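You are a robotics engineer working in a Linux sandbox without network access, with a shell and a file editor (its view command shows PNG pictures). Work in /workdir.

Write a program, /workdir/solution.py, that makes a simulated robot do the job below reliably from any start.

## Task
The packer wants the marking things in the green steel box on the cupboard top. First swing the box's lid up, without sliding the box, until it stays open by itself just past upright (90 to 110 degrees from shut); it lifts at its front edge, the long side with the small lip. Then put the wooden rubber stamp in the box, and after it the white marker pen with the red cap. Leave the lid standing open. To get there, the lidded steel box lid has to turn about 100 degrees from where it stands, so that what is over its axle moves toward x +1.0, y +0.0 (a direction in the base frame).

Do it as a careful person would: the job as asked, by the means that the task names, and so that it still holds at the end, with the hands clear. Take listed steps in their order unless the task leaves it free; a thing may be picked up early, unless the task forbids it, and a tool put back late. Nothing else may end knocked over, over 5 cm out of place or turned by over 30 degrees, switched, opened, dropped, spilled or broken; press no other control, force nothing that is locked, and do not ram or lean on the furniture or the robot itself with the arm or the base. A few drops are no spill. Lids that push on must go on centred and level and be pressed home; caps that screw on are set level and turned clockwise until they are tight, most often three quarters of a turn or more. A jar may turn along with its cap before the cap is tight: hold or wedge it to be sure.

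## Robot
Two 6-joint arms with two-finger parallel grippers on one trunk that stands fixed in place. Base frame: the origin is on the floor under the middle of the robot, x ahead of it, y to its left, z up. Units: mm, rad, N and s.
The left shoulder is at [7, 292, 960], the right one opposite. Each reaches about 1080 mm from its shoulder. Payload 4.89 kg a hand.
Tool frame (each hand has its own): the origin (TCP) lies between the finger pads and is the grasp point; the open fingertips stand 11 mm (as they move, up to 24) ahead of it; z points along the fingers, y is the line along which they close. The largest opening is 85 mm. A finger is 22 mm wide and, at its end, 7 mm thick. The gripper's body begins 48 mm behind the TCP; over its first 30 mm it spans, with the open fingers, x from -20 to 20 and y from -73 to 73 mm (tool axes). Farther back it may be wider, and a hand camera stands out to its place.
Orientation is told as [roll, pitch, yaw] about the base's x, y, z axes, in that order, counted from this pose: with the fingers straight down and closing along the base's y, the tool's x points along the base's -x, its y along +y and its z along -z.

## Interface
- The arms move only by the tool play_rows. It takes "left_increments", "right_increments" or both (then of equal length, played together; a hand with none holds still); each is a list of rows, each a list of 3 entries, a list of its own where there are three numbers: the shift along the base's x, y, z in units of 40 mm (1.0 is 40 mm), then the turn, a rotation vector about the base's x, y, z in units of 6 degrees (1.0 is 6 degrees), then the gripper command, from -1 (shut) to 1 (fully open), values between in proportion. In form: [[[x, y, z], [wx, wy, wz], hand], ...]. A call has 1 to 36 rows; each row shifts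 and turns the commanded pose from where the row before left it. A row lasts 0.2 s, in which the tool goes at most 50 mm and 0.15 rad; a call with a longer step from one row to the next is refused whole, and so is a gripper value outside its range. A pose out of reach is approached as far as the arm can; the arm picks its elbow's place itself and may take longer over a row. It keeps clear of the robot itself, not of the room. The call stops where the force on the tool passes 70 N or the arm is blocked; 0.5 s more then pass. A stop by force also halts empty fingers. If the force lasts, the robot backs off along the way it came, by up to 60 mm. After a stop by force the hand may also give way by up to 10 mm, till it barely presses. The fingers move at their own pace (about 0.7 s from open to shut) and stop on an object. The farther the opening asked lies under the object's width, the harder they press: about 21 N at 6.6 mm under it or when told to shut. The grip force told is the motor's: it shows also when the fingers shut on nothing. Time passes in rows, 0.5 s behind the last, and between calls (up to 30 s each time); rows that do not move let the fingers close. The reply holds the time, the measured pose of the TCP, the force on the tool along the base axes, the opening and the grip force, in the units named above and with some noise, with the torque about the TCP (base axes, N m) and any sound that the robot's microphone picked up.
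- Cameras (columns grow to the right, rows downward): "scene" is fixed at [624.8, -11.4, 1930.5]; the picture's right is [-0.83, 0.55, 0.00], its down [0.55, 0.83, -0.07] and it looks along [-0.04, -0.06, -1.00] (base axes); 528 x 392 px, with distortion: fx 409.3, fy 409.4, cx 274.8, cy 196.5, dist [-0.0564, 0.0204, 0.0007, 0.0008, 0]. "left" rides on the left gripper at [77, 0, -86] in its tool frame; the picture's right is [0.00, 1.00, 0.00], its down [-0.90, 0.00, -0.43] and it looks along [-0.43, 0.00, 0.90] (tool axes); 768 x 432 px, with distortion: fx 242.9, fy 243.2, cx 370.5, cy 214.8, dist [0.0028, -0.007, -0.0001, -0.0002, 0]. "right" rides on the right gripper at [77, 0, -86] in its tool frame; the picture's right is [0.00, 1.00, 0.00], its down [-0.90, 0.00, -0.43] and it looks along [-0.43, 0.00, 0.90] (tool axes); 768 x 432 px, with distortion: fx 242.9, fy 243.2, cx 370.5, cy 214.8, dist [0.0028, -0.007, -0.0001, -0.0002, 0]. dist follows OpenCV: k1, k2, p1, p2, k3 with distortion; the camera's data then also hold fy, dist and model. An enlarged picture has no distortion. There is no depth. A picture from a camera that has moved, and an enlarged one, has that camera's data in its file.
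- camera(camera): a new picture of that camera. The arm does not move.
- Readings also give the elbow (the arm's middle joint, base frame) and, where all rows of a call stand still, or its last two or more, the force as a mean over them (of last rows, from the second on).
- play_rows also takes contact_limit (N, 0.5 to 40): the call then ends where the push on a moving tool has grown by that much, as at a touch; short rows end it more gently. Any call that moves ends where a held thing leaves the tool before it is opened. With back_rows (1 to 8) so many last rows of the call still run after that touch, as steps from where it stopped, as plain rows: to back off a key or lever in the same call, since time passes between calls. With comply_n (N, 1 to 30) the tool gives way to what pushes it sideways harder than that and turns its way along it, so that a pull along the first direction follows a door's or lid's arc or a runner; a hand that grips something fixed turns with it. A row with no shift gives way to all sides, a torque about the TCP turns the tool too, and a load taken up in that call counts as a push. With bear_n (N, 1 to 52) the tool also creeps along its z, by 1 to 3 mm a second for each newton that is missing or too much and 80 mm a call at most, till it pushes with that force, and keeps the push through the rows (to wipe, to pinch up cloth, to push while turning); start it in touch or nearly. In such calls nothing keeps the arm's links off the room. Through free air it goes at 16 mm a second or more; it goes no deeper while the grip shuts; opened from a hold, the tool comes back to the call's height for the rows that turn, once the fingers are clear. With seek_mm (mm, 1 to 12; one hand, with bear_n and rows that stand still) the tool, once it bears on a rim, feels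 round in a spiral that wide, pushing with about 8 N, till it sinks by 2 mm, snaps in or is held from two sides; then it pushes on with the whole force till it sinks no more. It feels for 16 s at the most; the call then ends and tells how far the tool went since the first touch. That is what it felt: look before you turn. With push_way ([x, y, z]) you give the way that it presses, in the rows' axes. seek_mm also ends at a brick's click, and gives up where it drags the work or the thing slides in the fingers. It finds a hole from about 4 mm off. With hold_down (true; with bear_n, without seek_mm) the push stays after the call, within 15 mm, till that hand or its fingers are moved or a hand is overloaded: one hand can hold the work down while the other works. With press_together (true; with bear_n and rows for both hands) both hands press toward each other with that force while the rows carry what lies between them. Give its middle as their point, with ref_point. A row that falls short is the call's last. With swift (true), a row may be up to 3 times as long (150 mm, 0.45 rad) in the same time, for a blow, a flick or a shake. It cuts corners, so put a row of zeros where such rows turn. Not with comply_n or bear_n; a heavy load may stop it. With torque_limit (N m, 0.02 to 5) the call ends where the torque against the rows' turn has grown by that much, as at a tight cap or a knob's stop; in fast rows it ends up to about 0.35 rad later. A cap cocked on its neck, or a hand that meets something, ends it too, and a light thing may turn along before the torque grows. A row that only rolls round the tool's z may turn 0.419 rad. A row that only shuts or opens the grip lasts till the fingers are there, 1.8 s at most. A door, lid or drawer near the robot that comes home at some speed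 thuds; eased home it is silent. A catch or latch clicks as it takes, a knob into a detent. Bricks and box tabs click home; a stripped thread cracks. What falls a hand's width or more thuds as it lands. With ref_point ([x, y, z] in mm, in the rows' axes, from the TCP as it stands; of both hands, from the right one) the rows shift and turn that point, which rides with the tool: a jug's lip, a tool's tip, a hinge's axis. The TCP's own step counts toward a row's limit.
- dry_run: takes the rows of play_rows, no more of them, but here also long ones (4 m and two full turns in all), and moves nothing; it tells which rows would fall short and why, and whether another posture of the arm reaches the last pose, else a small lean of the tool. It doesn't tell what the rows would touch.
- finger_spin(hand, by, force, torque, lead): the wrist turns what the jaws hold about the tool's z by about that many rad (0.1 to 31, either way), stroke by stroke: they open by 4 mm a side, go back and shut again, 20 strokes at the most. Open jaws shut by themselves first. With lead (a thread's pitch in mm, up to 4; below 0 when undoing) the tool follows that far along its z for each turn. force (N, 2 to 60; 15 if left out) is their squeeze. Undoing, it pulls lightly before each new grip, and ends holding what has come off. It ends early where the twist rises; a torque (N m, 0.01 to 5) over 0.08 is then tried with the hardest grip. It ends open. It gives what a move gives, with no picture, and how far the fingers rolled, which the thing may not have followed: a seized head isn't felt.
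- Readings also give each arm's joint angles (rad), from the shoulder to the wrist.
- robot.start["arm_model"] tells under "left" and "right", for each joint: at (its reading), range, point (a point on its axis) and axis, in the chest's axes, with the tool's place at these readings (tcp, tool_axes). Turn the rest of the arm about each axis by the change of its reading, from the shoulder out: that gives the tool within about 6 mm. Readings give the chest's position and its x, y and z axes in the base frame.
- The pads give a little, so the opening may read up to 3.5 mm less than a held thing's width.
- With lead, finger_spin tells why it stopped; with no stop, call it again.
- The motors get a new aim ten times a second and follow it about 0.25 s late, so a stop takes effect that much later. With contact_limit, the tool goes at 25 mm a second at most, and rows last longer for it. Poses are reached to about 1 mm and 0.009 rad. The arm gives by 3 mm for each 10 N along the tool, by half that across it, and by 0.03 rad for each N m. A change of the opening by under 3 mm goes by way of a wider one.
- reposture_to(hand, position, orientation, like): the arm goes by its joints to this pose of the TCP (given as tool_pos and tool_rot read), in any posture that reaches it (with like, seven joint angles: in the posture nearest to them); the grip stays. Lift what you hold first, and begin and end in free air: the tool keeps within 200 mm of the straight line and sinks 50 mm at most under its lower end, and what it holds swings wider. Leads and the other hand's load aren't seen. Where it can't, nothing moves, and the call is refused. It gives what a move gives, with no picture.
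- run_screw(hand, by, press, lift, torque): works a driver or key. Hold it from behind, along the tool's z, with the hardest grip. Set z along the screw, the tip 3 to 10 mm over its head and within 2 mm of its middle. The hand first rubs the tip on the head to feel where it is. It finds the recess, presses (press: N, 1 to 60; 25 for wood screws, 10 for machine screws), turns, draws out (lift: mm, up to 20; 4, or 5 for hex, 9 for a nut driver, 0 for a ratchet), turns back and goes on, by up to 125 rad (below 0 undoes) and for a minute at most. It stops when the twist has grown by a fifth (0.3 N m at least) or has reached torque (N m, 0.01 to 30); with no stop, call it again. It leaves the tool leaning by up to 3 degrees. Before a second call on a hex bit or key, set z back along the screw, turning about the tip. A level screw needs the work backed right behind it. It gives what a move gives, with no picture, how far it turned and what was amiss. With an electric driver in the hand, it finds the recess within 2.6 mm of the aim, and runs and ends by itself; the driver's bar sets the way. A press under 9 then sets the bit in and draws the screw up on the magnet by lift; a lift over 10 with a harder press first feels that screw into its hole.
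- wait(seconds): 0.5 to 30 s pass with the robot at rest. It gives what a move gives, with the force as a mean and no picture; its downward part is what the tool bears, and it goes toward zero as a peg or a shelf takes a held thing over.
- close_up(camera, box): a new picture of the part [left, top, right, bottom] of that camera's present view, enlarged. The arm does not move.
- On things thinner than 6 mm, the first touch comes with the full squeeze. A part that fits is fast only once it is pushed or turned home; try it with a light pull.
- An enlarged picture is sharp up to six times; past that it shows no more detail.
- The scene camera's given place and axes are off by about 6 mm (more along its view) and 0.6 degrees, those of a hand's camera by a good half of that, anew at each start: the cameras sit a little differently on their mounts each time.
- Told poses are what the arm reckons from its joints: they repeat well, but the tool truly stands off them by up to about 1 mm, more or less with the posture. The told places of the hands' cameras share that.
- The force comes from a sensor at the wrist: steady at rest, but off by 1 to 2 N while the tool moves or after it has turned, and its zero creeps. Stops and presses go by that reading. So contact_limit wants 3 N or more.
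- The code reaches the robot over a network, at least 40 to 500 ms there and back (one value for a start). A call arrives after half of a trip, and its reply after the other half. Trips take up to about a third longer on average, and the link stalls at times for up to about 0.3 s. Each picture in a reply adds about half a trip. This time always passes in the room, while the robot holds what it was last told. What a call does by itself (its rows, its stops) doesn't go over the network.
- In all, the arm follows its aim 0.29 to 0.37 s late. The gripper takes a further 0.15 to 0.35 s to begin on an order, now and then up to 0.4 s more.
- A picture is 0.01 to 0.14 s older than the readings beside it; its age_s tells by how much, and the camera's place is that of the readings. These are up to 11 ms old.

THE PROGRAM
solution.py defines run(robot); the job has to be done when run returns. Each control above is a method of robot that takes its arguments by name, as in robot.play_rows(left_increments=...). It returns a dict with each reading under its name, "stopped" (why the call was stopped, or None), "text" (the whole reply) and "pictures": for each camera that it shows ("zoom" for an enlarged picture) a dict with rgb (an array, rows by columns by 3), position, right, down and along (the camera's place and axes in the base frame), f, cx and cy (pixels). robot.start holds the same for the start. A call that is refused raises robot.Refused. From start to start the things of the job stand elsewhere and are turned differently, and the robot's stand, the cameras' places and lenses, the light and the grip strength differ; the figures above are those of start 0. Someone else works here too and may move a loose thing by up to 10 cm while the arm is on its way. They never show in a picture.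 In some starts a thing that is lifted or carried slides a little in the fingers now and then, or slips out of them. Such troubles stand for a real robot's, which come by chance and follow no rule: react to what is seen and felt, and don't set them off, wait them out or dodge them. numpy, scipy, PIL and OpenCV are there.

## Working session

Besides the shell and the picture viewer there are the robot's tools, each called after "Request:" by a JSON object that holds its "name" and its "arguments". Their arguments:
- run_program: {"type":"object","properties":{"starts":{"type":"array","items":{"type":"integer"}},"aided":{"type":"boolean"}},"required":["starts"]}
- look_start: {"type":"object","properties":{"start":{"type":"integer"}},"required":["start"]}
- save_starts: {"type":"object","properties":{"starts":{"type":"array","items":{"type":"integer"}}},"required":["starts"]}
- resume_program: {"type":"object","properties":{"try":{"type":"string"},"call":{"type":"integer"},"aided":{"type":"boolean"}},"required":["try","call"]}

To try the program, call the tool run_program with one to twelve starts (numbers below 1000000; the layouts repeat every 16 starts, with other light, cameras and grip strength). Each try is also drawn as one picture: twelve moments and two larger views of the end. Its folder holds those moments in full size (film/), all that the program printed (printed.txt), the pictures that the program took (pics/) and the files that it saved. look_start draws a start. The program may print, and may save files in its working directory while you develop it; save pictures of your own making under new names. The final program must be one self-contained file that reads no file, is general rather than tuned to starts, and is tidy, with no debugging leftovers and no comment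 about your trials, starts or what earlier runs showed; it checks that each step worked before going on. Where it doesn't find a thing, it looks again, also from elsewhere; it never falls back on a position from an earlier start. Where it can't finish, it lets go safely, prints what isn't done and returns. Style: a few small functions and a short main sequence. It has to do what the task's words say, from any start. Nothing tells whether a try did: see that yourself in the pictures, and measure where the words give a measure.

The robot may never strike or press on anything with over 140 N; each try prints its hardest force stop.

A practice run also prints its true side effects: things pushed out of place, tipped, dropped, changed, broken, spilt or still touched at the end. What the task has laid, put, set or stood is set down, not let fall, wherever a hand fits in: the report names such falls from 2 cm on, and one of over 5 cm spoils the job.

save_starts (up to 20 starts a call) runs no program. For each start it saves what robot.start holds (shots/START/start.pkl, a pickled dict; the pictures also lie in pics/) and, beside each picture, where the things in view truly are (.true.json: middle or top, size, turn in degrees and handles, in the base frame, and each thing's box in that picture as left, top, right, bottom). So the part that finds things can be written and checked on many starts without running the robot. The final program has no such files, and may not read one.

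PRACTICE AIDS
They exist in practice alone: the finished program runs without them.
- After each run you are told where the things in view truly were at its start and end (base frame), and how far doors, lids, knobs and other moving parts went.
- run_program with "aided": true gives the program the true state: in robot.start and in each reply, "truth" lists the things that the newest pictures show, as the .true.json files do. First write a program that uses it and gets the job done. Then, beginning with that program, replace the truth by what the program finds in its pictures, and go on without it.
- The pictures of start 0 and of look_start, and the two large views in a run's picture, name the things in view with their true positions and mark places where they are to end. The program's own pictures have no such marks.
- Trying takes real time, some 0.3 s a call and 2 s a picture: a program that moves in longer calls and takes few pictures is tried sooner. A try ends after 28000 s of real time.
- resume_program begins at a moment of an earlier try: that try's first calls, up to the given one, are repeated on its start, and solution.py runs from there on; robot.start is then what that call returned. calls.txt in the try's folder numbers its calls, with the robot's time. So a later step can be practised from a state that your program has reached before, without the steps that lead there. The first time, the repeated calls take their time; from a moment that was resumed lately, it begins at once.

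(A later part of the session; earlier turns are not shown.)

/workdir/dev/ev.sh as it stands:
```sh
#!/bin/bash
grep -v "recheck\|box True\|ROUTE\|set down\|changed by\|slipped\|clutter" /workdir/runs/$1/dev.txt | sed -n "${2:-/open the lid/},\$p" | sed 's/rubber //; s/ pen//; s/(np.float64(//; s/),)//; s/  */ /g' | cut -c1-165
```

```bash
cd /workdir/dev; python3 sm.py 034; ./ev.sh 034_start92 1; ./ev.sh 034_start93 1
```

```text
034_start92 ok picks 3 swings 1 lid [104.6] calls 101 clock 208.6 stop: the held thing left the tool; SLIP-rubber | box moved 0 0
034_start93 ok picks 3 swings 1 lid [104.0] calls 109 clock 245.1 | box moved 0 0
#16 find stamp [0.37, 0.17, 0.2, 0.24] [ 942.2 -395.5 909.5 5.5 0. 0. ] err [-0.8 -3.5 -1.5] true [ 943. -392. 911.] tilt 0 yaw -174.0 
#16 find marker [0.61, 0.29, 0.56] [741.7 237.7 856.5 176.2 90. 0. ] err [ 0.1 -6.2 -2.5] true [800. 240. 859.] tilt 0 yaw 180.0 
Done: find the box
#30 swung [ 925.2 -16.1 1082. ] hd 90 lean 45
Done: open the lid
#40 find stamp [0.34, 0.15, 0.19, 0.22] [ 942.6 -394. 913.1 4.8 0. 0. ] err [-0.4 -2. 2.1] true [ 943. -392. 911.] tilt 0 yaw -174.0 
#40 GRASP right [ 941.1 -394. 921.4] hd -0 lean 10 open [65.3 31.3] 0.1s
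#46 picked True width 31.2 [ 940.7 -392.4 922.1] hd -0 lean 10
#46 PLACE [817.2 -71.8 925.1] hd -0 lean 10 1.0s
 #47 STOP right stopped in row 27 (right hand): the held thing left the tool; the commanded [824. -93.4 984. ] F [0.1, -0.1, 0.7] w 0.0
#54 find stamp [0.08, 0.35, 0.35, 0.19] [ 788.4 -249.7 867.1 -139.4 108. 0. ] err [-0.6 -1.7 1.1] true [ 789. -248. 866.] tilt 89 yaw 124.0 
#54 GRASP right [ 788.4 -249.7 875.7] hd 41 lean 0 open [65.3 31.3] 0.1s
#61 picked True width 31.2 [ 787.6 -249.6 875.5] hd 41 lean 0
#61 PLACE [786.4 -58.9 879. ] hd 41 lean 0 0.7s
#70 find stamp [0.12, 0.67, 0.5, 0.26] [ 789.2 -61.1 867.1 -142.7 90. 90. ] err [ 1.2 -3.1 -2.9] true [788. -58. 870.] tilt 89 yaw 124.0 
Done: put the stamp in the box
#75 find marker [0.55, 0.28, 0.52] [738.4 239.4 860.1 178.3 90. 0. ] err [-3.1 -2.3 1.1] true [800. 240. 859.] tilt 0 yaw 180.0 
#75 GRASP left [796.4 237.8 876.6] hd -2 lean 0 open [51. 17.] 0.1s
#82 picked True width 16.8 [798. 235.9 875.7] hd -2 lean 0
#82 PLACE [810.4 39.3 880. ] hd 43 lean 0 0.7s
#92 find marker [0.66, 0.32, 0.49] [ 770.1 -0.8 860.1 -135.5 90. 0. ] err [ 0.8 -0.9 -2.9] true [811. 41. 863.] tilt 0 yaw -136.0 
Done: put the marker in the box
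#96 find stamp [0.13, 0.67, 0.52, 0.29] [ 787.8 -60.2 867.1 -144.8 90. 90. ] err [-0.2 -2.2 -2.9] true [788. -58. 870.] tilt 89 yaw 124.0 
Done: check the result
END {'stamp': ([806.0, -46.0, 870.0], 89), 'marker': ([811.0, 41.0, 863.0], 0)}
calls 101 clock 208.6
#16 find stamp [0.41, 0.2, 0.25, 0.28] [ 945.6 -143.1 912.7 177.7 0. 0. ] err [ 0.6 -1.1 1.7] true [ 945. -142. 911.] tilt 0 yaw -5.0 
#16 find marker [0.62, 0.29, 0.55] [692.6 239. 859.7 175.9 90. 0. ] err [ 0.9 -5.1 0.7] true [750. 240. 859.] tilt 0 yaw 180.0 
Done: find the box
#20 find stamp [0.34, 0.15, 0.2, 0.31] [ 945.8 -142.8 912.7 -5.4 0. 0. ] err [ 0.8 -0.8 1.7] true [ 945. -142. 911.] tilt 0 yaw -5.0 
#20 GRASP right [ 942.9 -142.8 920.6] hd -0 lean 20 open [65.3 31.3] 0.2s
#27 picked True width 30.4 [ 943.1 -140.7 922.4] hd -0 lean 20
#27 PLACE [ 788.3 -209.2 921.4] hd -0 lean 20 0.3s
#36 find stamp [0.37, 0.21, 0.27, 0.21] [ 790.6 -210.9 912.7 -5.2 0. 0. ] err [0.6 0.1 1.7] true [ 790. -211. 911.] tilt 0 yaw -5.0 
#52 swung [ 875.7 -15.8 1079.5] hd 90 lean 45
Done: open the lid
#62 find stamp [0.39, 0.19, 0.25, 0.23] [ 791.3 -210.3 911. -2.5 0. 0. ] err [1.3 0.7 0. ] true [ 790. -211. 911.] tilt 0 yaw -5.0 
#62 GRASP right [ 791.3 -210.3 919.4] hd -0 lean 0 open [65.3 31.3] 0.3s
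#68 picked True width 31.2 [ 791.8 -210. 919.7] hd 0 lean 0
#68 PLACE [770.9 -69.3 922.7] hd 0 lean 0 0.7s
#77 find stamp [0.55, 0.31, 0.39, 0.23] [770.7 -68.6 911. 177.2 0. 0. ] err [ 1.7 1.4 -4. ] true [769. -70. 915.] tilt 0 yaw -5.0 
Done: put the stamp in the box
#82 find marker [0.58, 0.29, 0.55] [689.1 239.1 858. 178.3 90. 0. ] err [-2.4 -2.6 -1. ] true [750. 240. 859.] tilt 0 yaw 180.0 
#82 GRASP left [747.1 237.4 874.5] hd -2 lean 0 open [51. 17.] 0.1s
#89 picked True width 16.9 [747.8 239.7 874. ] hd -2 lean 0
#89 PLACE [750.2 51.9 878.3] hd 43 lean 0 0.9s
#98 find marker [0.63, 0.33, 0.59] [ 710.6 11.9 858. -136.6 90. 0. ] err [ 2.1 -1.9 -5. ] true [751. 54. 863.] tilt 0 yaw -136.0 
Done: put the marker in the box
#103 find stamp [0.56, 0.33, 0.4, 0.24] [771.4 -68.7 911. 175.8 0. 0. ] err [ 2.4 1.3 -4. ] true [769. -70. 915.] tilt 0 yaw -5.0 
Done: check the result
END {'stamp': ([769.0, -70.0, 893.0], 0), 'marker': ([751.0, 54.0, 863.0], 0)}
calls 109 clock 245.1
```

Request:
{"name": "run_program", "arguments": {"starts": [94,96,97,98,99,100,101,102,103,104,105,106], "aided": true}}

```text
start 94: the program ran to its end; ended at 210 s after 89 calls; force stops 0; side effects: none; picture: runs/035_start94/film.png
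truly, at the start (base frame, mm): lidded steel box lid middle [748.0, 0.0, 926.0], turned to -0.0 degrees (shut 0.0, open 105.0); rubber stamp middle [831.0, -377.0, 889.0], turned -50.0 degrees; marker pen middle [750.0, 240.0, 859.0], turned -180.0 degrees
truly, at the end (base frame, mm): lidded steel box lid middle [880.0, 0.0, 984.0], turned to 105.0 degrees (shut 0.0, open 105.0); rubber stamp middle [771.0, -60.0, 893.0], turned -50.0 degrees; cash box top [750.0, 0.0, 854.0], turned -90.0 degrees; marker pen middle [751.0, 53.0, 863.0], turned -136.0 degrees; order card middle [738.0, -370.0, 851.0], turned -86.0 degrees
truly, parts that move: lidded steel box lid turns from 0 (shut) to 105 (open) degrees: -0 at the start, -0 to 105 on the way, 105 at the end; kitchen scale tare button slides from 0 (shut) to 2 (open) mm: -0 at the start, -0 to -0 on the way, -0 at the end; right packing cupboard door turns from 0 (shut) to 108 (open) degrees: 0 at the start, 0 to 0 on the way, 0 at the end; left packing cupboard door turns from 0 (shut) to 108 (open) degrees: 0 at the start, 0 to 0 on the way, 0 at the end

start 96: the program ran to its end; ended at 180 s after 86 calls; force stops 0; side effects: none; picture: runs/035_start96/film.png
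truly, at the start (base frame, mm): lidded steel box lid middle [798.0, -50.0, 926.0], turned to -0.0 degrees (shut 0.0, open 105.0); rubber stamp middle [853.0, -327.0, 889.0], turned -103.0 degrees; marker pen middle [800.0, 190.0, 859.0], turned 180.0 degrees
truly, at the end (base frame, mm): lidded steel box lid middle [930.0, -50.0, 984.0], turned to 105.0 degrees (shut 0.0, open 105.0); rubber stamp middle [819.0, -108.0, 893.0], turned -103.0 degrees; cash box top [800.0, -50.0, 854.0], turned -90.0 degrees; marker pen middle [799.0, 4.0, 863.0], turned -136.0 degrees
truly, parts that move: lidded steel box lid turns from 0 (shut) to 105 (open) degrees: -0 at the start, -0 to 105 on the way, 105 at the end; kitchen scale tare button slides from 0 (shut) to 2 (open) mm: -0 at the start, -0 to -0 on the way, -0 at the end; right packing cupboard door turns from 0 (shut) to 108 (open) degrees: 0 at the start, 0 to 0 on the way, 0 at the end; left packing cupboard door turns from 0 (shut) to 108 (open) degrees: 0 at the start, 0 to 0 on the way, 0 at the end

start 97: the program ran to its end; ended at 216 s after 88 calls; force stops 0; side effects: none; picture: runs/035_start97/film.png
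truly, at the start (base frame, mm): lidded steel box lid middle [798.0, 0.0, 926.0], turned to -0.0 degrees (shut 0.0, open 105.0); rubber stamp middle [764.0, -188.0, 889.0], turned -176.0 degrees; marker pen middle [800.0, 240.0, 859.0], turned -180.0 degrees
truly, at the end (base frame, mm): lidded steel box lid middle [930.0, 0.0, 984.0], turned to 105.0 degrees (shut 0.0, open 105.0); rubber stamp middle [781.0, -71.0, 893.0], turned -176.0 degrees; cash box top [800.0, 0.0, 854.0], turned -90.0 degrees; marker pen middle [801.0, 53.0, 863.0], turned -136.0 degrees
truly, parts that move: lidded steel box lid turns from 0 (shut) to 105 (open) degrees: -0 at the start, -0 to 105 on the way, 105 at the end; kitchen scale tare button slides from 0 (shut) to 2 (open) mm: -0 at the start, -0 to -0 on the way, -0 at the end; right packing cupboard door turns from 0 (shut) to 108 (open) degrees: 0 at the start, 0 to 0 on the way, 0 at the end; left packing cupboard door turns from 0 (shut) to 108 (open) degrees: 0 at the start, 0 to 0 on the way, 0 at the end

start 98: the program ran to its end; ended at 182 s after 86 calls; force stops 0; side effects: none; picture: runs/035_start98/film.png
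truly, at the start (base frame, mm): lidded steel box lid middle [798.0, -50.0, 926.0], turned to -0.0 degrees (shut 0.0, open 105.0); rubber stamp middle [865.0, -329.0, 889.0], turned -92.0 degrees; marker pen middle [800.0, 190.0, 859.0], turned 180.0 degrees
truly, at the end (base frame, mm): lidded steel box lid middle [930.0, -50.0, 984.0], turned to 105.0 degrees (shut 0.0, open 105.0); rubber stamp middle [818.0, -111.0, 893.0], turned -92.0 degrees; cash box top [800.0, -50.0, 854.0], turned -90.0 degrees; marker pen middle [802.0, 3.0, 863.0], turned -135.0 degrees
truly, parts that move: lidded steel box lid turns from 0 (shut) to 105 (open) degrees: -0 at the start, -0 to 105 on the way, 105 at the end; kitchen scale tare button slides from 0 (shut) to 2 (open) mm: -0 at the start, -0 to -0 on the way, -0 at the end; right packing cupboard door turns from 0 (shut) to 108 (open) degrees: 0 at the start, 0 to 0 on the way, 0 at the end; left packing cupboard door turns from 0 (shut) to 108 (open) degrees: 0 at the start, 0 to 0 on the way, 0 at the end

start 99: the program ran to its end; ended at 227 s after 89 calls; force stops 0; side effects: none; picture: runs/035_start99/film.png
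truly, at the start (base frame, mm): lidded steel box lid middle [848.0, 50.0, 926.0], turned to -0.0 degrees (shut 0.0, open 105.0); rubber stamp middle [826.0, -153.0, 889.0], turned -157.0 degrees; marker pen middle [850.0, 290.0, 859.0], turned -180.0 degrees
truly, at the end (base frame, mm): lidded steel box lid middle [980.0, 50.0, 984.0], turned to 105.0 degrees (shut 0.0, open 105.0); rubber stamp middle [820.0, -29.0, 893.0], turned 8.0 degrees; cash box top [850.0, 50.0, 854.0], turned -90.0 degrees; marker pen middle [852.0, 104.0, 863.0], turned -135.0 degrees
truly, parts that move: lidded steel box lid turns from 0 (shut) to 105 (open) degrees: -0 at the start, -0 to 105 on the way, 105 at the end; kitchen scale tare button slides from 0 (shut) to 2 (open) mm: -0 at the start, -0 to -0 on the way, -0 at the end; right packing cupboard door turns from 0 (shut) to 108 (open) degrees: 0 at the start, 0 to 0 on the way, 0 at the end; left packing cupboard door turns from 0 (shut) to 108 (open) degrees: 0 at the start, 0 to 0 on the way, 0 at the end

start 100: the program ran to its end; ended at 502 s after 246 calls; force stops 0; side effects: none; picture: runs/035_start100/film.png
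truly, at the start (base frame, mm): lidded steel box lid middle [848.0, -50.0, 926.0], turned to -0.0 degrees (shut 0.0, open 105.0); rubber stamp middle [820.0, -281.0, 889.0], turned -64.0 degrees; marker pen middle [850.0, 190.0, 859.0], turned 180.0 degrees
truly, at the end (base frame, mm): lidded steel box lid middle [980.0, -50.0, 984.0], turned to 105.0 degrees (shut 0.0, open 105.0); rubber stamp middle [765.0, -275.0, 864.0], turned -93.0 degrees; cash box top [850.0, -50.0, 854.0], turned -90.0 degrees; marker pen middle [850.0, 190.0, 859.0], turned 180.0 degrees
truly, parts that move: lidded steel box lid turns from 0 (shut) to 105 (open) degrees: -0 at the start, -0 to 105 on the way, 105 at the end; kitchen scale tare button slides from 0 (shut) to 2 (open) mm: -0 at the start, -0 to -0 on the way, -0 at the end; right packing cupboard door turns from 0 (shut) to 108 (open) degrees: 0 at the start, 0 to 0 on the way, -0 at the end

start 101: the program ran to its end; ended at 214 s after 89 calls; force stops 0; side effects: none; picture: runs/035_start101/film.png
truly, at the start (base frame, mm): lidded steel box lid middle [748.0, 50.0, 926.0], turned to -0.0 degrees (shut 0.0, open 105.0); rubber stamp middle [802.0, -155.0, 889.0], turned 35.0 degrees; marker pen middle [750.0, 290.0, 859.0], turned -180.0 degrees
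truly, at the end (base frame, mm): lidded steel box lid middle [880.0, 50.0, 984.0], turned to 105.0 degrees (shut 0.0, open 105.0); rubber stamp middle [769.0, -17.0, 893.0], turned 35.0 degrees; cash box top [750.0, 50.0, 854.0], turned -90.0 degrees; marker pen middle [752.0, 103.0, 863.0], turned -136.0 degrees; order card middle [738.0, -320.0, 851.0], turned -86.0 degrees; measuring jug middle [778.0, -530.0, 922.0], turned -90.0 degrees
truly, parts that move: lidded steel box lid turns from 0 (shut) to 105 (open) degrees: -0 at the start, -0 to 105 on the way, 105 at the end; kitchen scale tare button slides from 0 (shut) to 2 (open) mm: -0 at the start, -0 to -0 on the way, -0 at the end; right packing cupboard door turns from 0 (shut) to 108 (open) degrees: 0 at the start, 0 to 0 on the way, 0 at the end; spray bottle trigger turns from 0 (shut) to 20 (open) degrees: -0 at the start, -0 to -0 on the way, -0 at the end; left packing cupboard door turns from 0 (shut) to 108 (open) degrees: 0 at the start, 0 to 0 on the way, 0 at the end

start 102: the program ran to its end; ended at 239 s after 105 calls; force stops 0; side effects: none; picture: runs/035_start102/film.png
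truly, at the start (base frame, mm): lidded steel box lid middle [798.0, 0.0, 926.0], turned to -0.0 degrees (shut 0.0, open 105.0); rubber stamp middle [936.0, -45.0, 889.0], turned -114.0 degrees; marker pen middle [800.0, 240.0, 859.0], turned 180.0 degrees
truly, at the end (base frame, mm): lidded steel box lid middle [930.0, 0.0, 984.0], turned to 105.0 degrees (shut 0.0, open 105.0); rubber stamp middle [820.0, -62.0, 893.0], turned -115.0 degrees; cash box top [800.0, 0.0, 854.0], turned -90.0 degrees; marker pen middle [801.0, 51.0, 863.0], turned -137.0 degrees
truly, parts that move: lidded steel box lid turns from 0 (shut) to 105 (open) degrees: -0 at the start, -0 to 105 on the way, 105 at the end; kitchen scale tare button slides from 0 (shut) to 2 (open) mm: -0 at the start, -0 to -0 on the way, -0 at the end; right packing cupboard door turns from 0 (shut) to 108 (open) degrees: 0 at the start, 0 to 0 on the way, 0 at the end; left packing cupboard door turns from 0 (shut) to 108 (open) degrees: 0 at the start, 0 to 0 on the way, 0 at the end; spray bottle trigger turns from 0 (shut) to 20 (open) degrees: -0 at the start, -0 to -0 on the way, -0 at the end

start 103: the program ran to its end; ended at 187 s after 86 calls; force stops 0; side effects: none; picture: runs/035_start103/film.png
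truly, at the start (base frame, mm): lidded steel box lid middle [848.0, 0.0, 926.0], turned to -0.0 degrees (shut 0.0, open 105.0); rubber stamp middle [949.0, -431.0, 889.0], turned -180.0 degrees; marker pen middle [850.0, 240.0, 859.0], turned -180.0 degrees
truly, at the end (base frame, mm): lidded steel box lid middle [980.0, 0.0, 984.0], turned to 105.0 degrees (shut 0.0, open 105.0); rubber stamp middle [870.0, -80.0, 893.0], turned -179.0 degrees; cash box top [850.0, 0.0, 854.0], turned -90.0 degrees; marker pen middle [832.0, 27.0, 863.0], turned 119.0 degrees
truly, parts that move: lidded steel box lid turns from 0 (shut) to 105 (open) degrees: -0 at the start, -0 to 105 on the way, 105 at the end; kitchen scale tare button slides from 0 (shut) to 2 (open) mm: -0 at the start, -0 to -0 on the way, -0 at the end; spray bottle trigger turns from 0 (shut) to 20 (open) degrees: -0 at the start, -0 to -0 on the way, -0 at the end; right packing cupboard door turns from 0 (shut) to 108 (open) degrees: 0 at the start, 0 to 0 on the way, 0 at the end; left packing cupboard door turns from 0 (shut) to 108 (open) degrees: 0 at the start, 0 to 0 on the way, 0 at the end

start 104: the program ran to its end; ended at 209 s after 87 calls; force stops 0; side effects: none; picture: runs/035_start104/film.png
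truly, at the start (base frame, mm): lidded steel box lid middle [798.0, -50.0, 926.0], turned to -0.0 degrees (shut 0.0, open 105.0); rubber stamp middle [957.0, -422.0, 889.0], turned -20.0 degrees; marker pen middle [800.0, 190.0, 859.0], turned -180.0 degrees
truly, at the end (base frame, mm): lidded steel box lid middle [930.0, -50.0, 984.0], turned to 105.0 degrees (shut 0.0, open 105.0); rubber stamp middle [820.0, -119.0, 893.0], turned -20.0 degrees; cash box top [800.0, -50.0, 854.0], turned -90.0 degrees; marker pen middle [800.0, 2.0, 863.0], turned -136.0 degrees
truly, parts that move: lidded steel box lid turns from 0 (shut) to 105 (open) degrees: -0 at the start, -0 to 105 on the way, 105 at the end; kitchen scale tare button slides from 0 (shut) to 2 (open) mm: -0 at the start, -0 to -0 on the way, -0 at the end; right packing cupboard door turns from 0 (shut) to 108 (open) degrees: 0 at the start, 0 to 0 on the way, 0 at the end; left packing cupboard door turns from 0 (shut) to 108 (open) degrees: 0 at the start, 0 to 0 on the way, 0 at the end

start 105: the program ran to its end; ended at 207 s after 89 calls; force stops 0; side effects: none; picture: runs/035_start105/film.png
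truly, at the start (base frame, mm): lidded steel box lid middle [798.0, 0.0, 926.0], turned to -0.0 degrees (shut 0.0, open 105.0); rubber stamp middle [837.0, -178.0, 889.0], turned 159.0 degrees; marker pen middle [800.0, 240.0, 859.0], turned -180.0 degrees
truly, at the end (base frame, mm): lidded steel box lid middle [930.0, 0.0, 984.0], turned to 105.0 degrees (shut 0.0, open 105.0); rubber stamp middle [820.0, -71.0, 893.0], turned 159.0 degrees; cash box top [800.0, 0.0, 854.0], turned -90.0 degrees; marker pen middle [800.0, 53.0, 863.0], turned -136.0 degrees
truly, parts that move: lidded steel box lid turns from 0 (shut) to 105 (open) degrees: -0 at the start, -0 to 105 on the way, 105 at the end; kitchen scale tare button slides from 0 (shut) to 2 (open) mm: -0 at the start, -0 to -0 on the way, -0 at the end; spray bottle trigger turns from 0 (shut) to 20 (open) degrees: -0 at the start, -0 to -0 on the way, -0 at the end; right packing cupboard door turns from 0 (shut) to 108 (open) degrees: 0 at the start, 0 to 0 on the way, 0 at the end; left packing cupboard door turns from 0 (shut) to 108 (open) degrees: 0 at the start, 0 to 0 on the way, 0 at the end

start 106: the program ran to its end; ended at 194 s after 85 calls; force stops 0; side effects: none; picture: runs/035_start106/film.png
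truly, at the start (base frame, mm): lidded steel box lid middle [748.0, -50.0, 926.0], turned to -0.0 degrees (shut 0.0, open 105.0); rubber stamp middle [714.0, -259.0, 889.0], turned 167.0 degrees; marker pen middle [750.0, 190.0, 859.0], turned -180.0 degrees
truly, at the end (base frame, mm): lidded steel box lid middle [880.0, -50.0, 984.0], turned to 105.0 degrees (shut 0.0, open 105.0); rubber stamp middle [729.0, -123.0, 893.0], turned 166.0 degrees; cash box top [750.0, -50.0, 854.0], turned -90.0 degrees; marker pen middle [748.0, 2.0, 863.0], turned -136.0 degrees; order card middle [738.0, -420.0, 851.0], turned -86.0 degrees
truly, parts that move: lidded steel box lid turns from 0 (shut) to 105 (open) degrees: -0 at the start, -0 to 105 on the way, 105 at the end; kitchen scale tare button slides from 0 (shut) to 2 (open) mm: -0 at the start, -0 to -0 on the way, -0 at the end; right packing cupboard door turns from 0 (shut) to 108 (open) degrees: 0 at the start, 0 to 0 on the way, 0 at the end; left packing cupboard door turns from 0 (shut) to 108 (open) degrees: 0 at the start, 0 to 0 on the way, 0 at the end
```

```bash
cd /workdir/dev; python3 sm.py 035; cat ../runs/035_start100/dev.txt | sed -n '/open the lid/,$p' | cut -c1-220
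```

```text
035_start94 ok picks 2 swings 1 lid [104.7] calls 89 clock 209.9 | box moved -0 0
035_start96 ok picks 2 swings 1 lid [104.7] calls 86 clock 180.3 | box moved 0 0
035_start97 ok picks 2 swings 1 lid [104.4] calls 88 clock 215.3 | box moved -0 0
035_start98 ok picks 2 swings 1 lid [104.4] calls 86 clock 182.3 | box moved -0 0
035_start99 ok picks 2 swings 1 lid [104.8] calls 89 clock 226.9 | box moved -0 0
035_start100 FAIL picks 1 swings 1 lid [105.4] calls 246 clock 502.3 stop: the held thing left the tool; SLIP-rubber nopick nopick nopick nopick nofind nopick nofind nopick nofind nopick nofind nopick nofind nopick nofind Stopped, as the rubber stamp could not be moved to its place | box moved -0 -0
035_start101 ok picks 2 swings 1 lid [104.6] calls 89 clock 214.3 | box moved 0 -0
035_start102 ok picks 3 swings 1 lid [105.3] calls 105 clock 238.7 | box moved 0 0
035_start103 ok picks 2 swings 1 lid [103.7] calls 86 clock 186.8 | box moved 0 0
035_start104 ok picks 2 swings 1 lid [104.9] calls 87 clock 208.8 | box moved -0 0
035_start105 ok picks 2 swings 1 lid [105.7] calls 89 clock 206.9 | box moved 0 0
035_start106 ok picks 2 swings 1 lid [106.0] calls 85 clock 193.7 | box moved -0 0
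Done: open the lid
#40 find rubber stamp [0.38, 0.21, 0.23, 0.17] [ 820.8 -282.8  911.4  -63.4    0.     0. ] err [ 0.8 -1.8  0.4] true [ 820. -281.  911.] tilt 0 yaw -64.0 
#40 GRASP right [ 820.8 -282.8  919.8] hd -0 lean 0 open [65.3 31.3] 0.3s
#43 recheck rubber stamp [0.4] [ 820.8 -282.8  911.4  -63.4    0.     0. ] err [ 0.8 -1.8  0.4] true [ 820. -281.  911.] tilt 0 yaw -64.0 [ -1.4   1.    0.  182.3   0.    0. ]
#45 recheck rubber stamp [0.42] [ 819.4 -281.9  911.4  118.9    0.     0. ] err [-0.6 -0.9  0.4] true [ 820. -281.  911.] tilt 0 yaw -64.0 [   0.8    0.3    0.  -181.5    0.     0. ]
#46 picked True width 30.8 [ 820.  -282.7  920.2] hd -0 lean 0
#46 PLACE [ 831.3 -111.7  923.2] hd -0 lean 0 0.9s
#46 ROUTE 15 top z 143 0.1s
   #47 STOP right stopped in row 11 (right hand): the held thing left the tool; the commanded [ 824.5 -212.2  990.7] F [0.3, 0.6, -0.4] w 0.0
The rubber stamp slipped from the fingers; looking for it.
#48 set down [ 823.9 -212.4  991.1] hd -0 lean 0
#54 find rubber stamp [0.11, 0.24, 0.26, 0.18] [ 798.1 -238.7  865.4  102.1  108.     0. ] err [47.1 35.3  1.4] true [ 751. -274.  864.] tilt 92 yaw -71.0 
#54 GRASP right [ 798.1 -238.7  873.9] hd -78 lean 0 open [65.3 31.3] 0.1s
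#58 recheck rubber stamp [0.23] [ 798.1 -238.7  865.4  102.1  108.     0. ] err [47.1 35.3  1.4] true [ 751. -274.  864.] tilt 92 yaw -71.0 [-2.6  0.7  0.   2.9  0.   0. ]
#60 recheck rubber stamp [0.12] [ 795.5 -238.   865.4  105.   108.     0. ] err [44.5 36.   1.4] true [ 751. -274.  864.] tilt 92 yaw -71.0 [0. 0. 0. 0. 0. 0.]
#62 picked False width 65.2 [ 794.7 -237.8  873.6] hd -78 lean 0
#68 find rubber stamp [0.1, 0.2, 0.23, 0.15] [ 795.7 -240.1  865.4   98.4  108.     0. ] err [48.7 30.9  1.4] true [ 747. -271.  864.] tilt 92 yaw -76.0 
#68 GRASP right [ 795.7 -240.1  873.9] hd 98 lean 0 open [65.3 31.3] 0.1s
#72 recheck rubber stamp [0.24] [ 795.7 -240.1  865.4   98.4  108.     0. ] err [48.7 30.9  1.4] true [ 747. -271.  864.] tilt 92 yaw -76.0 [   4.3  -35.4    0.  -175.8    0.     0. ]
#72 picked False width 65.2 [ 794.6 -240.5  953.5] hd 98 lean 0
#78 find rubber stamp [0.09, 0.23, 0.23, 0.16] [ 796.3 -241.   866.1   94.3  119.8    0. ] err [49.3 30.   2.1] true [ 747. -271.  864.] tilt 92 yaw -76.0 
#78 GRASP right [ 797.  -235.6  879.7] hd -91 lean 41 open [65.3 31.3] 0.1s
#82 recheck rubber stamp [0.02] [ 796.3 -241.   866.1   94.3  119.8    0. ] err [49.3 30.   2.1] true [ 747. -271.  864.] tilt 92 yaw -76.0 [0. 0. 0. 0. 0. 0.]
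#84 recheck rubber stamp [0.0] [ 796.3 -241.   866.1   94.3  119.8    0. ] err [49.3 30.   2.1] true [ 747. -271.  864.] tilt 92 yaw -76.0 [0. 0. 0. 0. 0. 0.]
#86 picked False width 65.6 [ 796.2 -234.3  880.2] hd -91 lean 41
#92 find rubber stamp [0.05, 0.18, 0.21, 0.12] [ 802.2 -241.8  854.3   82.4  113.3    0. ] err [60.2 23.2 -7.7] true [ 742. -265.  862.] tilt 93 yaw -89.0 
#92 GRASP right [ 801.8 -236.3  879.7] hd 88 lean 41 open [65.3 31.3] 0.1s
#96 recheck rubber stamp [0.25] [ 802.2 -241.8  854.3   82.4  113.3    0. ] err [60.2 23.2 -7.7] true [ 742. -265.  862.] tilt 93 yaw -89.0 [-3.8 -7.6  0.   0.5  0.   0. ]
#98 recheck rubber stamp [0.31] [ 798.4 -249.4  854.3   82.9  113.3    0. ] err [58.4 18.6 -6.7] true [ 740. -268.  861.] tilt 95 yaw -88.0 [-3.5 -0.   0.  -1.3  0.   0. ]
#100 picked False width 65.2 [ 797.5 -244.5  882.2] hd 88 lean 41
#106 find rubber stamp [0.05, 0.18, 0.17, 0.15] None None 
#120 find rubber stamp [0.09, 0.24, 0.22, 0.18] [ 803.  -257.   865.4   83.2   90.    90. ] err [57.  17.   1.4] true [ 746. -274.  864.] tilt 92 yaw -93.0 
#120 GRASP right [ 802.4 -262.3  875.6] hd 83 lean 40 open [65.3 31.3] 0.1s
#124 recheck rubber stamp [0.24] [ 803.  -257.   865.4   83.2   90.    90. ] err [57.  17.   1.4] true [ 746. -274.  864.] tilt 92 yaw -93.0 [-8.  11.   0.   9.5  0.   0. ]
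#124 picked False width 65.2 [ 798.2 -315.2  937.9] hd 83 lean 40
#130 find rubber stamp [0.06, 0.16, 0.16, 0.13] None None 
#144 find rubber stamp [0.11, 0.24, 0.22, 0.19] [ 799.  -259.   865.4   86.6   90.    90. ] err [53.  15.   1.4] true [ 746. -274.  864.] tilt 92 yaw -93.0 
#144 GRASP right [ 798.8 -263.2  876.3] hd -93 lean 30 open [65.3 31.3] 0.1s
#148 recheck rubber stamp [0.23] [ 799.  -259.   865.4   86.6   90.    90. ] err [53.  15.   1.4] true [ 746. -274.  864.] tilt 92 yaw -93.0 [ 2.5  1.3  0.  -5.5  0.   0. ]
   #149 STOP right stopped in row 18 (right hand): the force on the tool changed by as much as [ 800.  -273.   894.2] F [0.1, 0.3, -0.8] w 65.2
#149 picked False width 65.2 [ 800.  -273.   894.2] hd -94 lean 30
#155 find rubber stamp [0.06, 0.17, 0.18, 0.14] None None 
#169 find rubber stamp [0.09, 0.24, 0.21, 0.18] [ 802.  -251.7  865.4   82.3   90.    90. ] err [58.  21.3  2.4] true [ 744. -273.  863.] tilt 93 yaw -93.0 
#169 GRASP right [ 765.1 -302.5  881.2] hd -5 lean 21 open [50.5 16.5] 0.1s
#172 recheck rubber stamp [0.14] [ 802.  -251.7  865.4   82.3   90.    90. ] err [58.  21.3  2.4] true [ 744. -273.  863.] tilt 93 yaw -93.0 [0. 0. 0. 0. 0. 0.]
   #173 STOP right stopped in row 20 (right hand): the force on the tool changed by as much as [ 761.7 -303.7  892.8] F [0.2, -0.3, -0.4] w 50.4
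#173 picked False width 50.4 [ 761.7 -303.7  892.8] hd -5 lean 22
#179 find rubber stamp [0.07, 0.16, 0.17, 0.14] None None 
#193 find rubber stamp [0.13, 0.25, 0.21, 0.18] [ 800.4 -255.1  865.4   84.    90.    90. ] err [57.4 18.9  2.4] true [ 743. -274.  863.] tilt 93 yaw -93.0 
#193 GRASP right [ 821.3 -312.9  881.7] hd -7 lean 13 open [50.5 16.5] 0.1s
#197 recheck rubber stamp [0.23] [ 800.4 -255.1  865.4   84.    90.    90. ] err [57.4 18.9  2.4] true [ 743. -274.  863.] tilt 93 yaw -93.0 [ 0.  -2.1  0.   1.5  0.   0. ]
#199 recheck rubber stamp [0.26] [ 800.4 -257.2  865.4   85.4   90.    90. ] err [57.4 16.8  2.4] true [ 743. -274.  863.] tilt 93 yaw -93.0 [ 0.8  1.3  0.  -3.2  0.   0. ]
#201 picked False width 50.8 [ 822.2 -315.8  880.8] hd -7 lean 13
#207 find rubber stamp [0.06, 0.15, 0.18, 0.15] None None 
#221 find rubber stamp [0.12, 0.24, 0.2, 0.18] [ 800.6 -255.8  865.4   83.9   90.    90. ] err [57.6 18.2  2.4] true [ 743. -274.  863.] tilt 93 yaw -93.0 
#221 GRASP right [ 802.7 -257.5  885.4] hd 87 lean 19 open [65.3 31.3] 0.1s
#225 recheck rubber stamp [0.22] [ 800.6 -255.8  865.4   83.9   90.    90. ] err [57.6 18.2  2.4] true [ 743. -274.  863.] tilt 93 yaw -93.0 [-12.5   9.6   0.   12.    0.    0. ]
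#225 picked False width 66.0 [ 823.4 -273.9  960.6] hd 87 lean 19
#231 find rubber stamp [0.06, 0.17, 0.17, 0.15] None None 
#245 find rubber stamp [0.12, 0.24, 0.23, 0.18] [ 800.5 -256.5  865.4   83.7   90.    90. ] err [57.5 17.5  2.4] true [ 743. -274.  863.] tilt 93 yaw -93.0 
Stopped, as the rubber stamp could not be moved to its place. Not done: put the stamp in the box; put the marker in the box; check the result
END {'rubber stamp': ([765.0, -275.0, 864.0], 93), 'marker pen': ([850.0, 190.0, 859.0], 0)}
calls 246 clock 502.3
```

View /workdir/runs/035_start100/film.png

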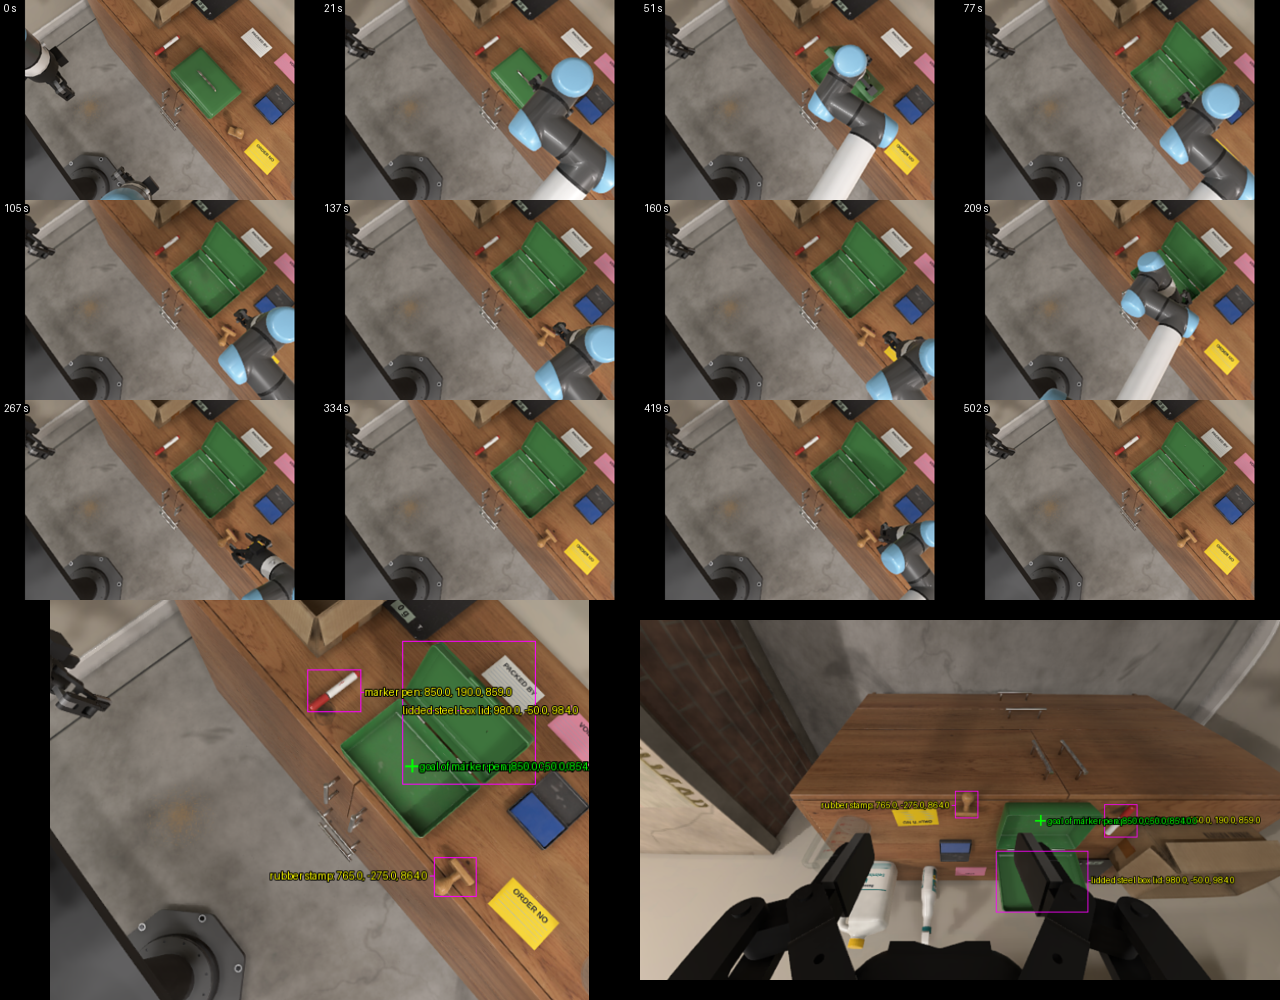

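```bash
cd /workdir/dev; cat ds.py; cat tf.py; ls; ls ../runs/035_start100/pics | head -50; cat pics.py; cat mont.py
```

```text
"""Dataset of finder calls from the logs: (run, call, picture numbers, box state, name, truth)."""
import re, glob, pickle, numpy as np
def nums(s): return np.array([float(x) for x in re.findall(r'-?\d+\.?\d*(?:e[-+]?\d+)?', s)])
D=[]
for f in sorted(glob.glob('/workdir/runs/0*/dev.txt')):
    d=f[:-8]; run=d.split('/')[-1]
    cams=[int(l.split()[0]) for l in open(d+'/calls.txt') if l.split()[-1]=='camera']
    P=[p.split('/')[-1][:-4] for p in sorted(glob.glob(d+'/pics/*.png')) if not p.split('/')[-1].startswith('000')]
    if len(P)!=len(cams): print('mismatch',run,len(P),len(cams)); continue
    box=None; last=0; prev=0
    for l in open(f):
        m=re.match(r'#(\d+) (\w+)',l)
        if not m: continue
        n=int(m[1])
        if n!=last: prev,last=last,n
        if m[2]=='box' and 'True' in l: box=nums(l.split('[')[1].split(']')[0])
        if m[2]=='find':
            name='stamp' if 'stamp' in l else 'marker'
            pp=[int(p[:3]) for c,p in zip(cams,P) if prev<c<=n and 'scene' not in p]
            sc=nums(l.split('[')[1].split(']')[0])
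            t=re.search(r'true \[(.*?)\] tilt (\S+) yaw (\S+)',l)
            D.append(dict(run=run,n=n,pics=pp,box=box,name=name,scores=sc,true=t and (nums(t[1]),float(t[2]),float(t[3]))))
for i,e in enumerate(D):
    if e['true'] is None:
        e['missed']=True
        for g in D[i+1:]:
            if g['run']==e['run'] and g['name']==e['name'] and g['true'] is not None: e['true']=g['true']; break
pickle.dump(D,open('ds.pkl','wb'))
import collections
print(collections.Counter((e['name'],len(e['pics']),'upright' if e['true'] and e['true'][1]<5 else 'other') for e in D))
for k in (2,6):
  for up in (1,0):
    s=sorted(round(e['scores'].max(),2) for e in D if e['name']=='stamp' and len(e['pics'])==k and e['true'] and (e['true'][1]<5)==up and not e['run'].startswith('021'))
    print(k,up,len(s),[float(x) for x in s[:14]],np.median(s) if s else None)
"""True and best false score of the stamp finder on logged views. usage: tf.py module tag"""
import sys, pickle, importlib, numpy as np, itertools
from multiprocessing import Pool
M=importlib.import_module(sys.argv[1]); sys.modules['main']=M
import pics
NAME=sys.argv[3] if len(sys.argv)>3 else 'stamp'
D=[e for e in pickle.load(open('ds.pkl','rb')) if e['name']==NAME and e['true'] is not None and len(e['pics']) in (2,6)]
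def job(run):
    V=pics.views(run); out=[]; seen=set()
    for e in D:
        if e['run']!=run: continue
        key=(tuple(e['true'][0]),len(e['pics']),e['box'][4]>45, e['n']//1 if len(e['pics'])==6 and e['n']<130 else 0)
        if key in seen: continue
        seen.add(key)
        views=[V[p] for p in e['pics']]; box=M.Box(np.zeros(3)); box.state=e['box']; k=e['true'][0]
        th=M.rubber_stamp() if NAME=='stamp' else M.marker_pen(); th.box=box
        if hasattr(M,'prepare'): M.prepare(views,box)
        match=th.match; res=[]
        for false in (0,1):
            def m(view,poses):
                c=poses[:,:3,3]-(0 if NAME=='stamp' else 58.5)*poses[:,:3,2]
                d=np.linalg.norm(c[:,:2]-k[:2],axis=1)
                return match(view,poses)*((d>85) if false else (d<20))*(c[:,0]>box.state[0]-75)
            th.match=m
            corners=(box.state[:2]+M.AREA if len(views)==6 else k[:2]+[[-250],[250]]) if false else k[:2]+np.array([[-60],[60]])*(1 if NAME=='stamp' else 1.5)
            corners[0,0]=max(corners[0,0],box.state[0]-(75 if NAME=='stamp' else 110))
            f=[(o,*th.search(views,corners,(box.state[2]+h,t,s),(1,1,.5,4,t>0,0))) for h,t,s,o in th.rests]
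            res.append(max(f,key=lambda r:r[0]*r[1])[1:])
        out.append(dict(e,t=res[0],f=res[1]))
    return out
if __name__=='__main__':
    with Pool(2) as p: R=sum(p.map(job,sorted({e['run'] for e in D}),1),[])
    pickle.dump(R,open('tf_%s.pkl'%sys.argv[2],'wb'))
    for k in (2,6):
        r=[e for e in R if len(e['pics'])==k]
        print(k,len(r),'true',' '.join('%.2f'%x for x in sorted(e['t'][0] for e in r)[:16]),'med %.2f'%np.median([e['t'][0] for e in r]))
        print('    false',' '.join('%.2f'%x for x in sorted(-e['f'][0] for e in r)[:16]).replace('-',''),'med %.2f'%np.median([e['f'][0] for e in r]))
a1.py
a2.py
base.py
box1.py
cal.py
cm.py
col.py
crops.py
data.py
ds.pkl
ds.py
e1.py
e2.py
e3.py
e4.py
e5.py
e6.py
ev.sh
exp1.py
exp2.py
exp3.py
fitbox.py
geo.py
kin.py
last.sh
m0.png
m1.png
m2.png
m3.png
m4.png
m5.png
main.py
mainA.py
main_v0.py
main_v1.py
main_v2.py
map1.py
mk.sh
mont.py
o1.txt
o2.txt
parts.py
per.py
pics.py
resume.py
slip.py
sm.py
st.py
t1.py
t2.py
t3.py
tf.py
tf_A.pkl
tf_A2.pkl
tf_Am.pkl
tf_base.pkl
tst.py
tst2.py
v1.py
v2.py
wrap.py
000_left.json
000_left.png
000_right.json
000_right.png
000_scene.json
000_scene.png
003_scene.json
003_scene.png
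005_left.json
005_left.png
007_left.json
007_left.png
010_left.json
010_left.png
014_right.json
014_right.png
016_right.json
016_right.png
018_right.json
018_right.png
022_right.json
022_right.png
024_right.json
024_right.png
044_right.json
044_right.png
046_right.json
046_right.png
048_right.json
048_right.png
051_right.json
051_right.png
055_right.json
055_right.png
058_right.json
058_right.png
067_right.json
067_right.png
069_right.json
069_right.png
075_right.json
075_right.png
077_right.json
077_right.png
085_right.json
085_right.png
087_right.json
087_right.png
093_right.json
093_right.png
import json, cv2, numpy as np
def pic(f):
    j=json.load(open(f.replace('.png','.json'))); j['rgb']=cv2.imread(f)[...,::-1].copy(); return j
import glob, main
def tool_of(p):
    a=np.radians(25.5); M=np.array([[0,1,0],[-np.cos(a),0,-np.sin(a)],[-np.sin(a),0,np.cos(a)]]).T
    R=np.array([p['right'],p['down'],p['along']]).T@M.T
    T=np.eye(4); T[:3,:3]=R; T[:3,3]=np.array(p['position'])-R@[77,0,-86]; return T
def views(run,only=None):
    out={}; cal={}
    for f in sorted(glob.glob('/workdir/runs/%s/pics/*.png'%run)):
        n,side=f.split('/')[-1][:-4].split('_')
        if side=='scene' or n=='000': continue
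        if only is not None and side in cal and int(n) not in only: continue
        p=pic(f); T=tool_of(p)
        v=main.View(p,cal[side][0] if side in cal else None)
        if side not in cal: cal[side]=(v.wood,main.camera_offset(v,T))
        v.eye+=T[:3,:3]@cal[side][1]; v.bgr=p['rgb'][...,::-1].copy(); v.name=n+side[0]; v.tool=T; out[int(n)]=v
    return out
def drawbox(v,box):
    im=v.bgr.copy(); body,lid=box.poses()
    o=v.unobstructed(v.green_outline()).astype(int); im[o[:,1],o[:,0]]=(255,0,255)
    for part in (main.apply(body,box.BODY),main.apply(lid,box.LID),main.apply(lid,box.LIP)):
        h=cv2.convexHull((v.project(part)*16).astype(np.int32)); cv2.polylines(im,[h],True,(0,255,255),1,cv2.LINE_AA,4)
    return im
import sys, cv2, numpy as np
def mont(files, cols, out, scale=1.0, labels=None):
    ims=[cv2.imread(f) if isinstance(f,str) else f for f in files]
    ims=[cv2.resize(i,None,fx=scale,fy=scale,interpolation=cv2.INTER_CUBIC if scale>1 else cv2.INTER_AREA) for i in ims]
    h=max(i.shape[0] for i in ims); w=max(i.shape[1] for i in ims)
    rows=(len(ims)+cols-1)//cols
    M=np.zeros((rows*h,cols*w,3),np.uint8)
    for k,i in enumerate(ims):
        r,c=divmod(k,cols)
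        i=i.copy()
        if labels: cv2.putText(i,str(labels[k]),(5,20),0,0.7,(0,255,255),2)
        M[r*h:r*h+i.shape[0],c*w:c*w+i.shape[1]]=i
    cv2.imwrite(out,M)
```

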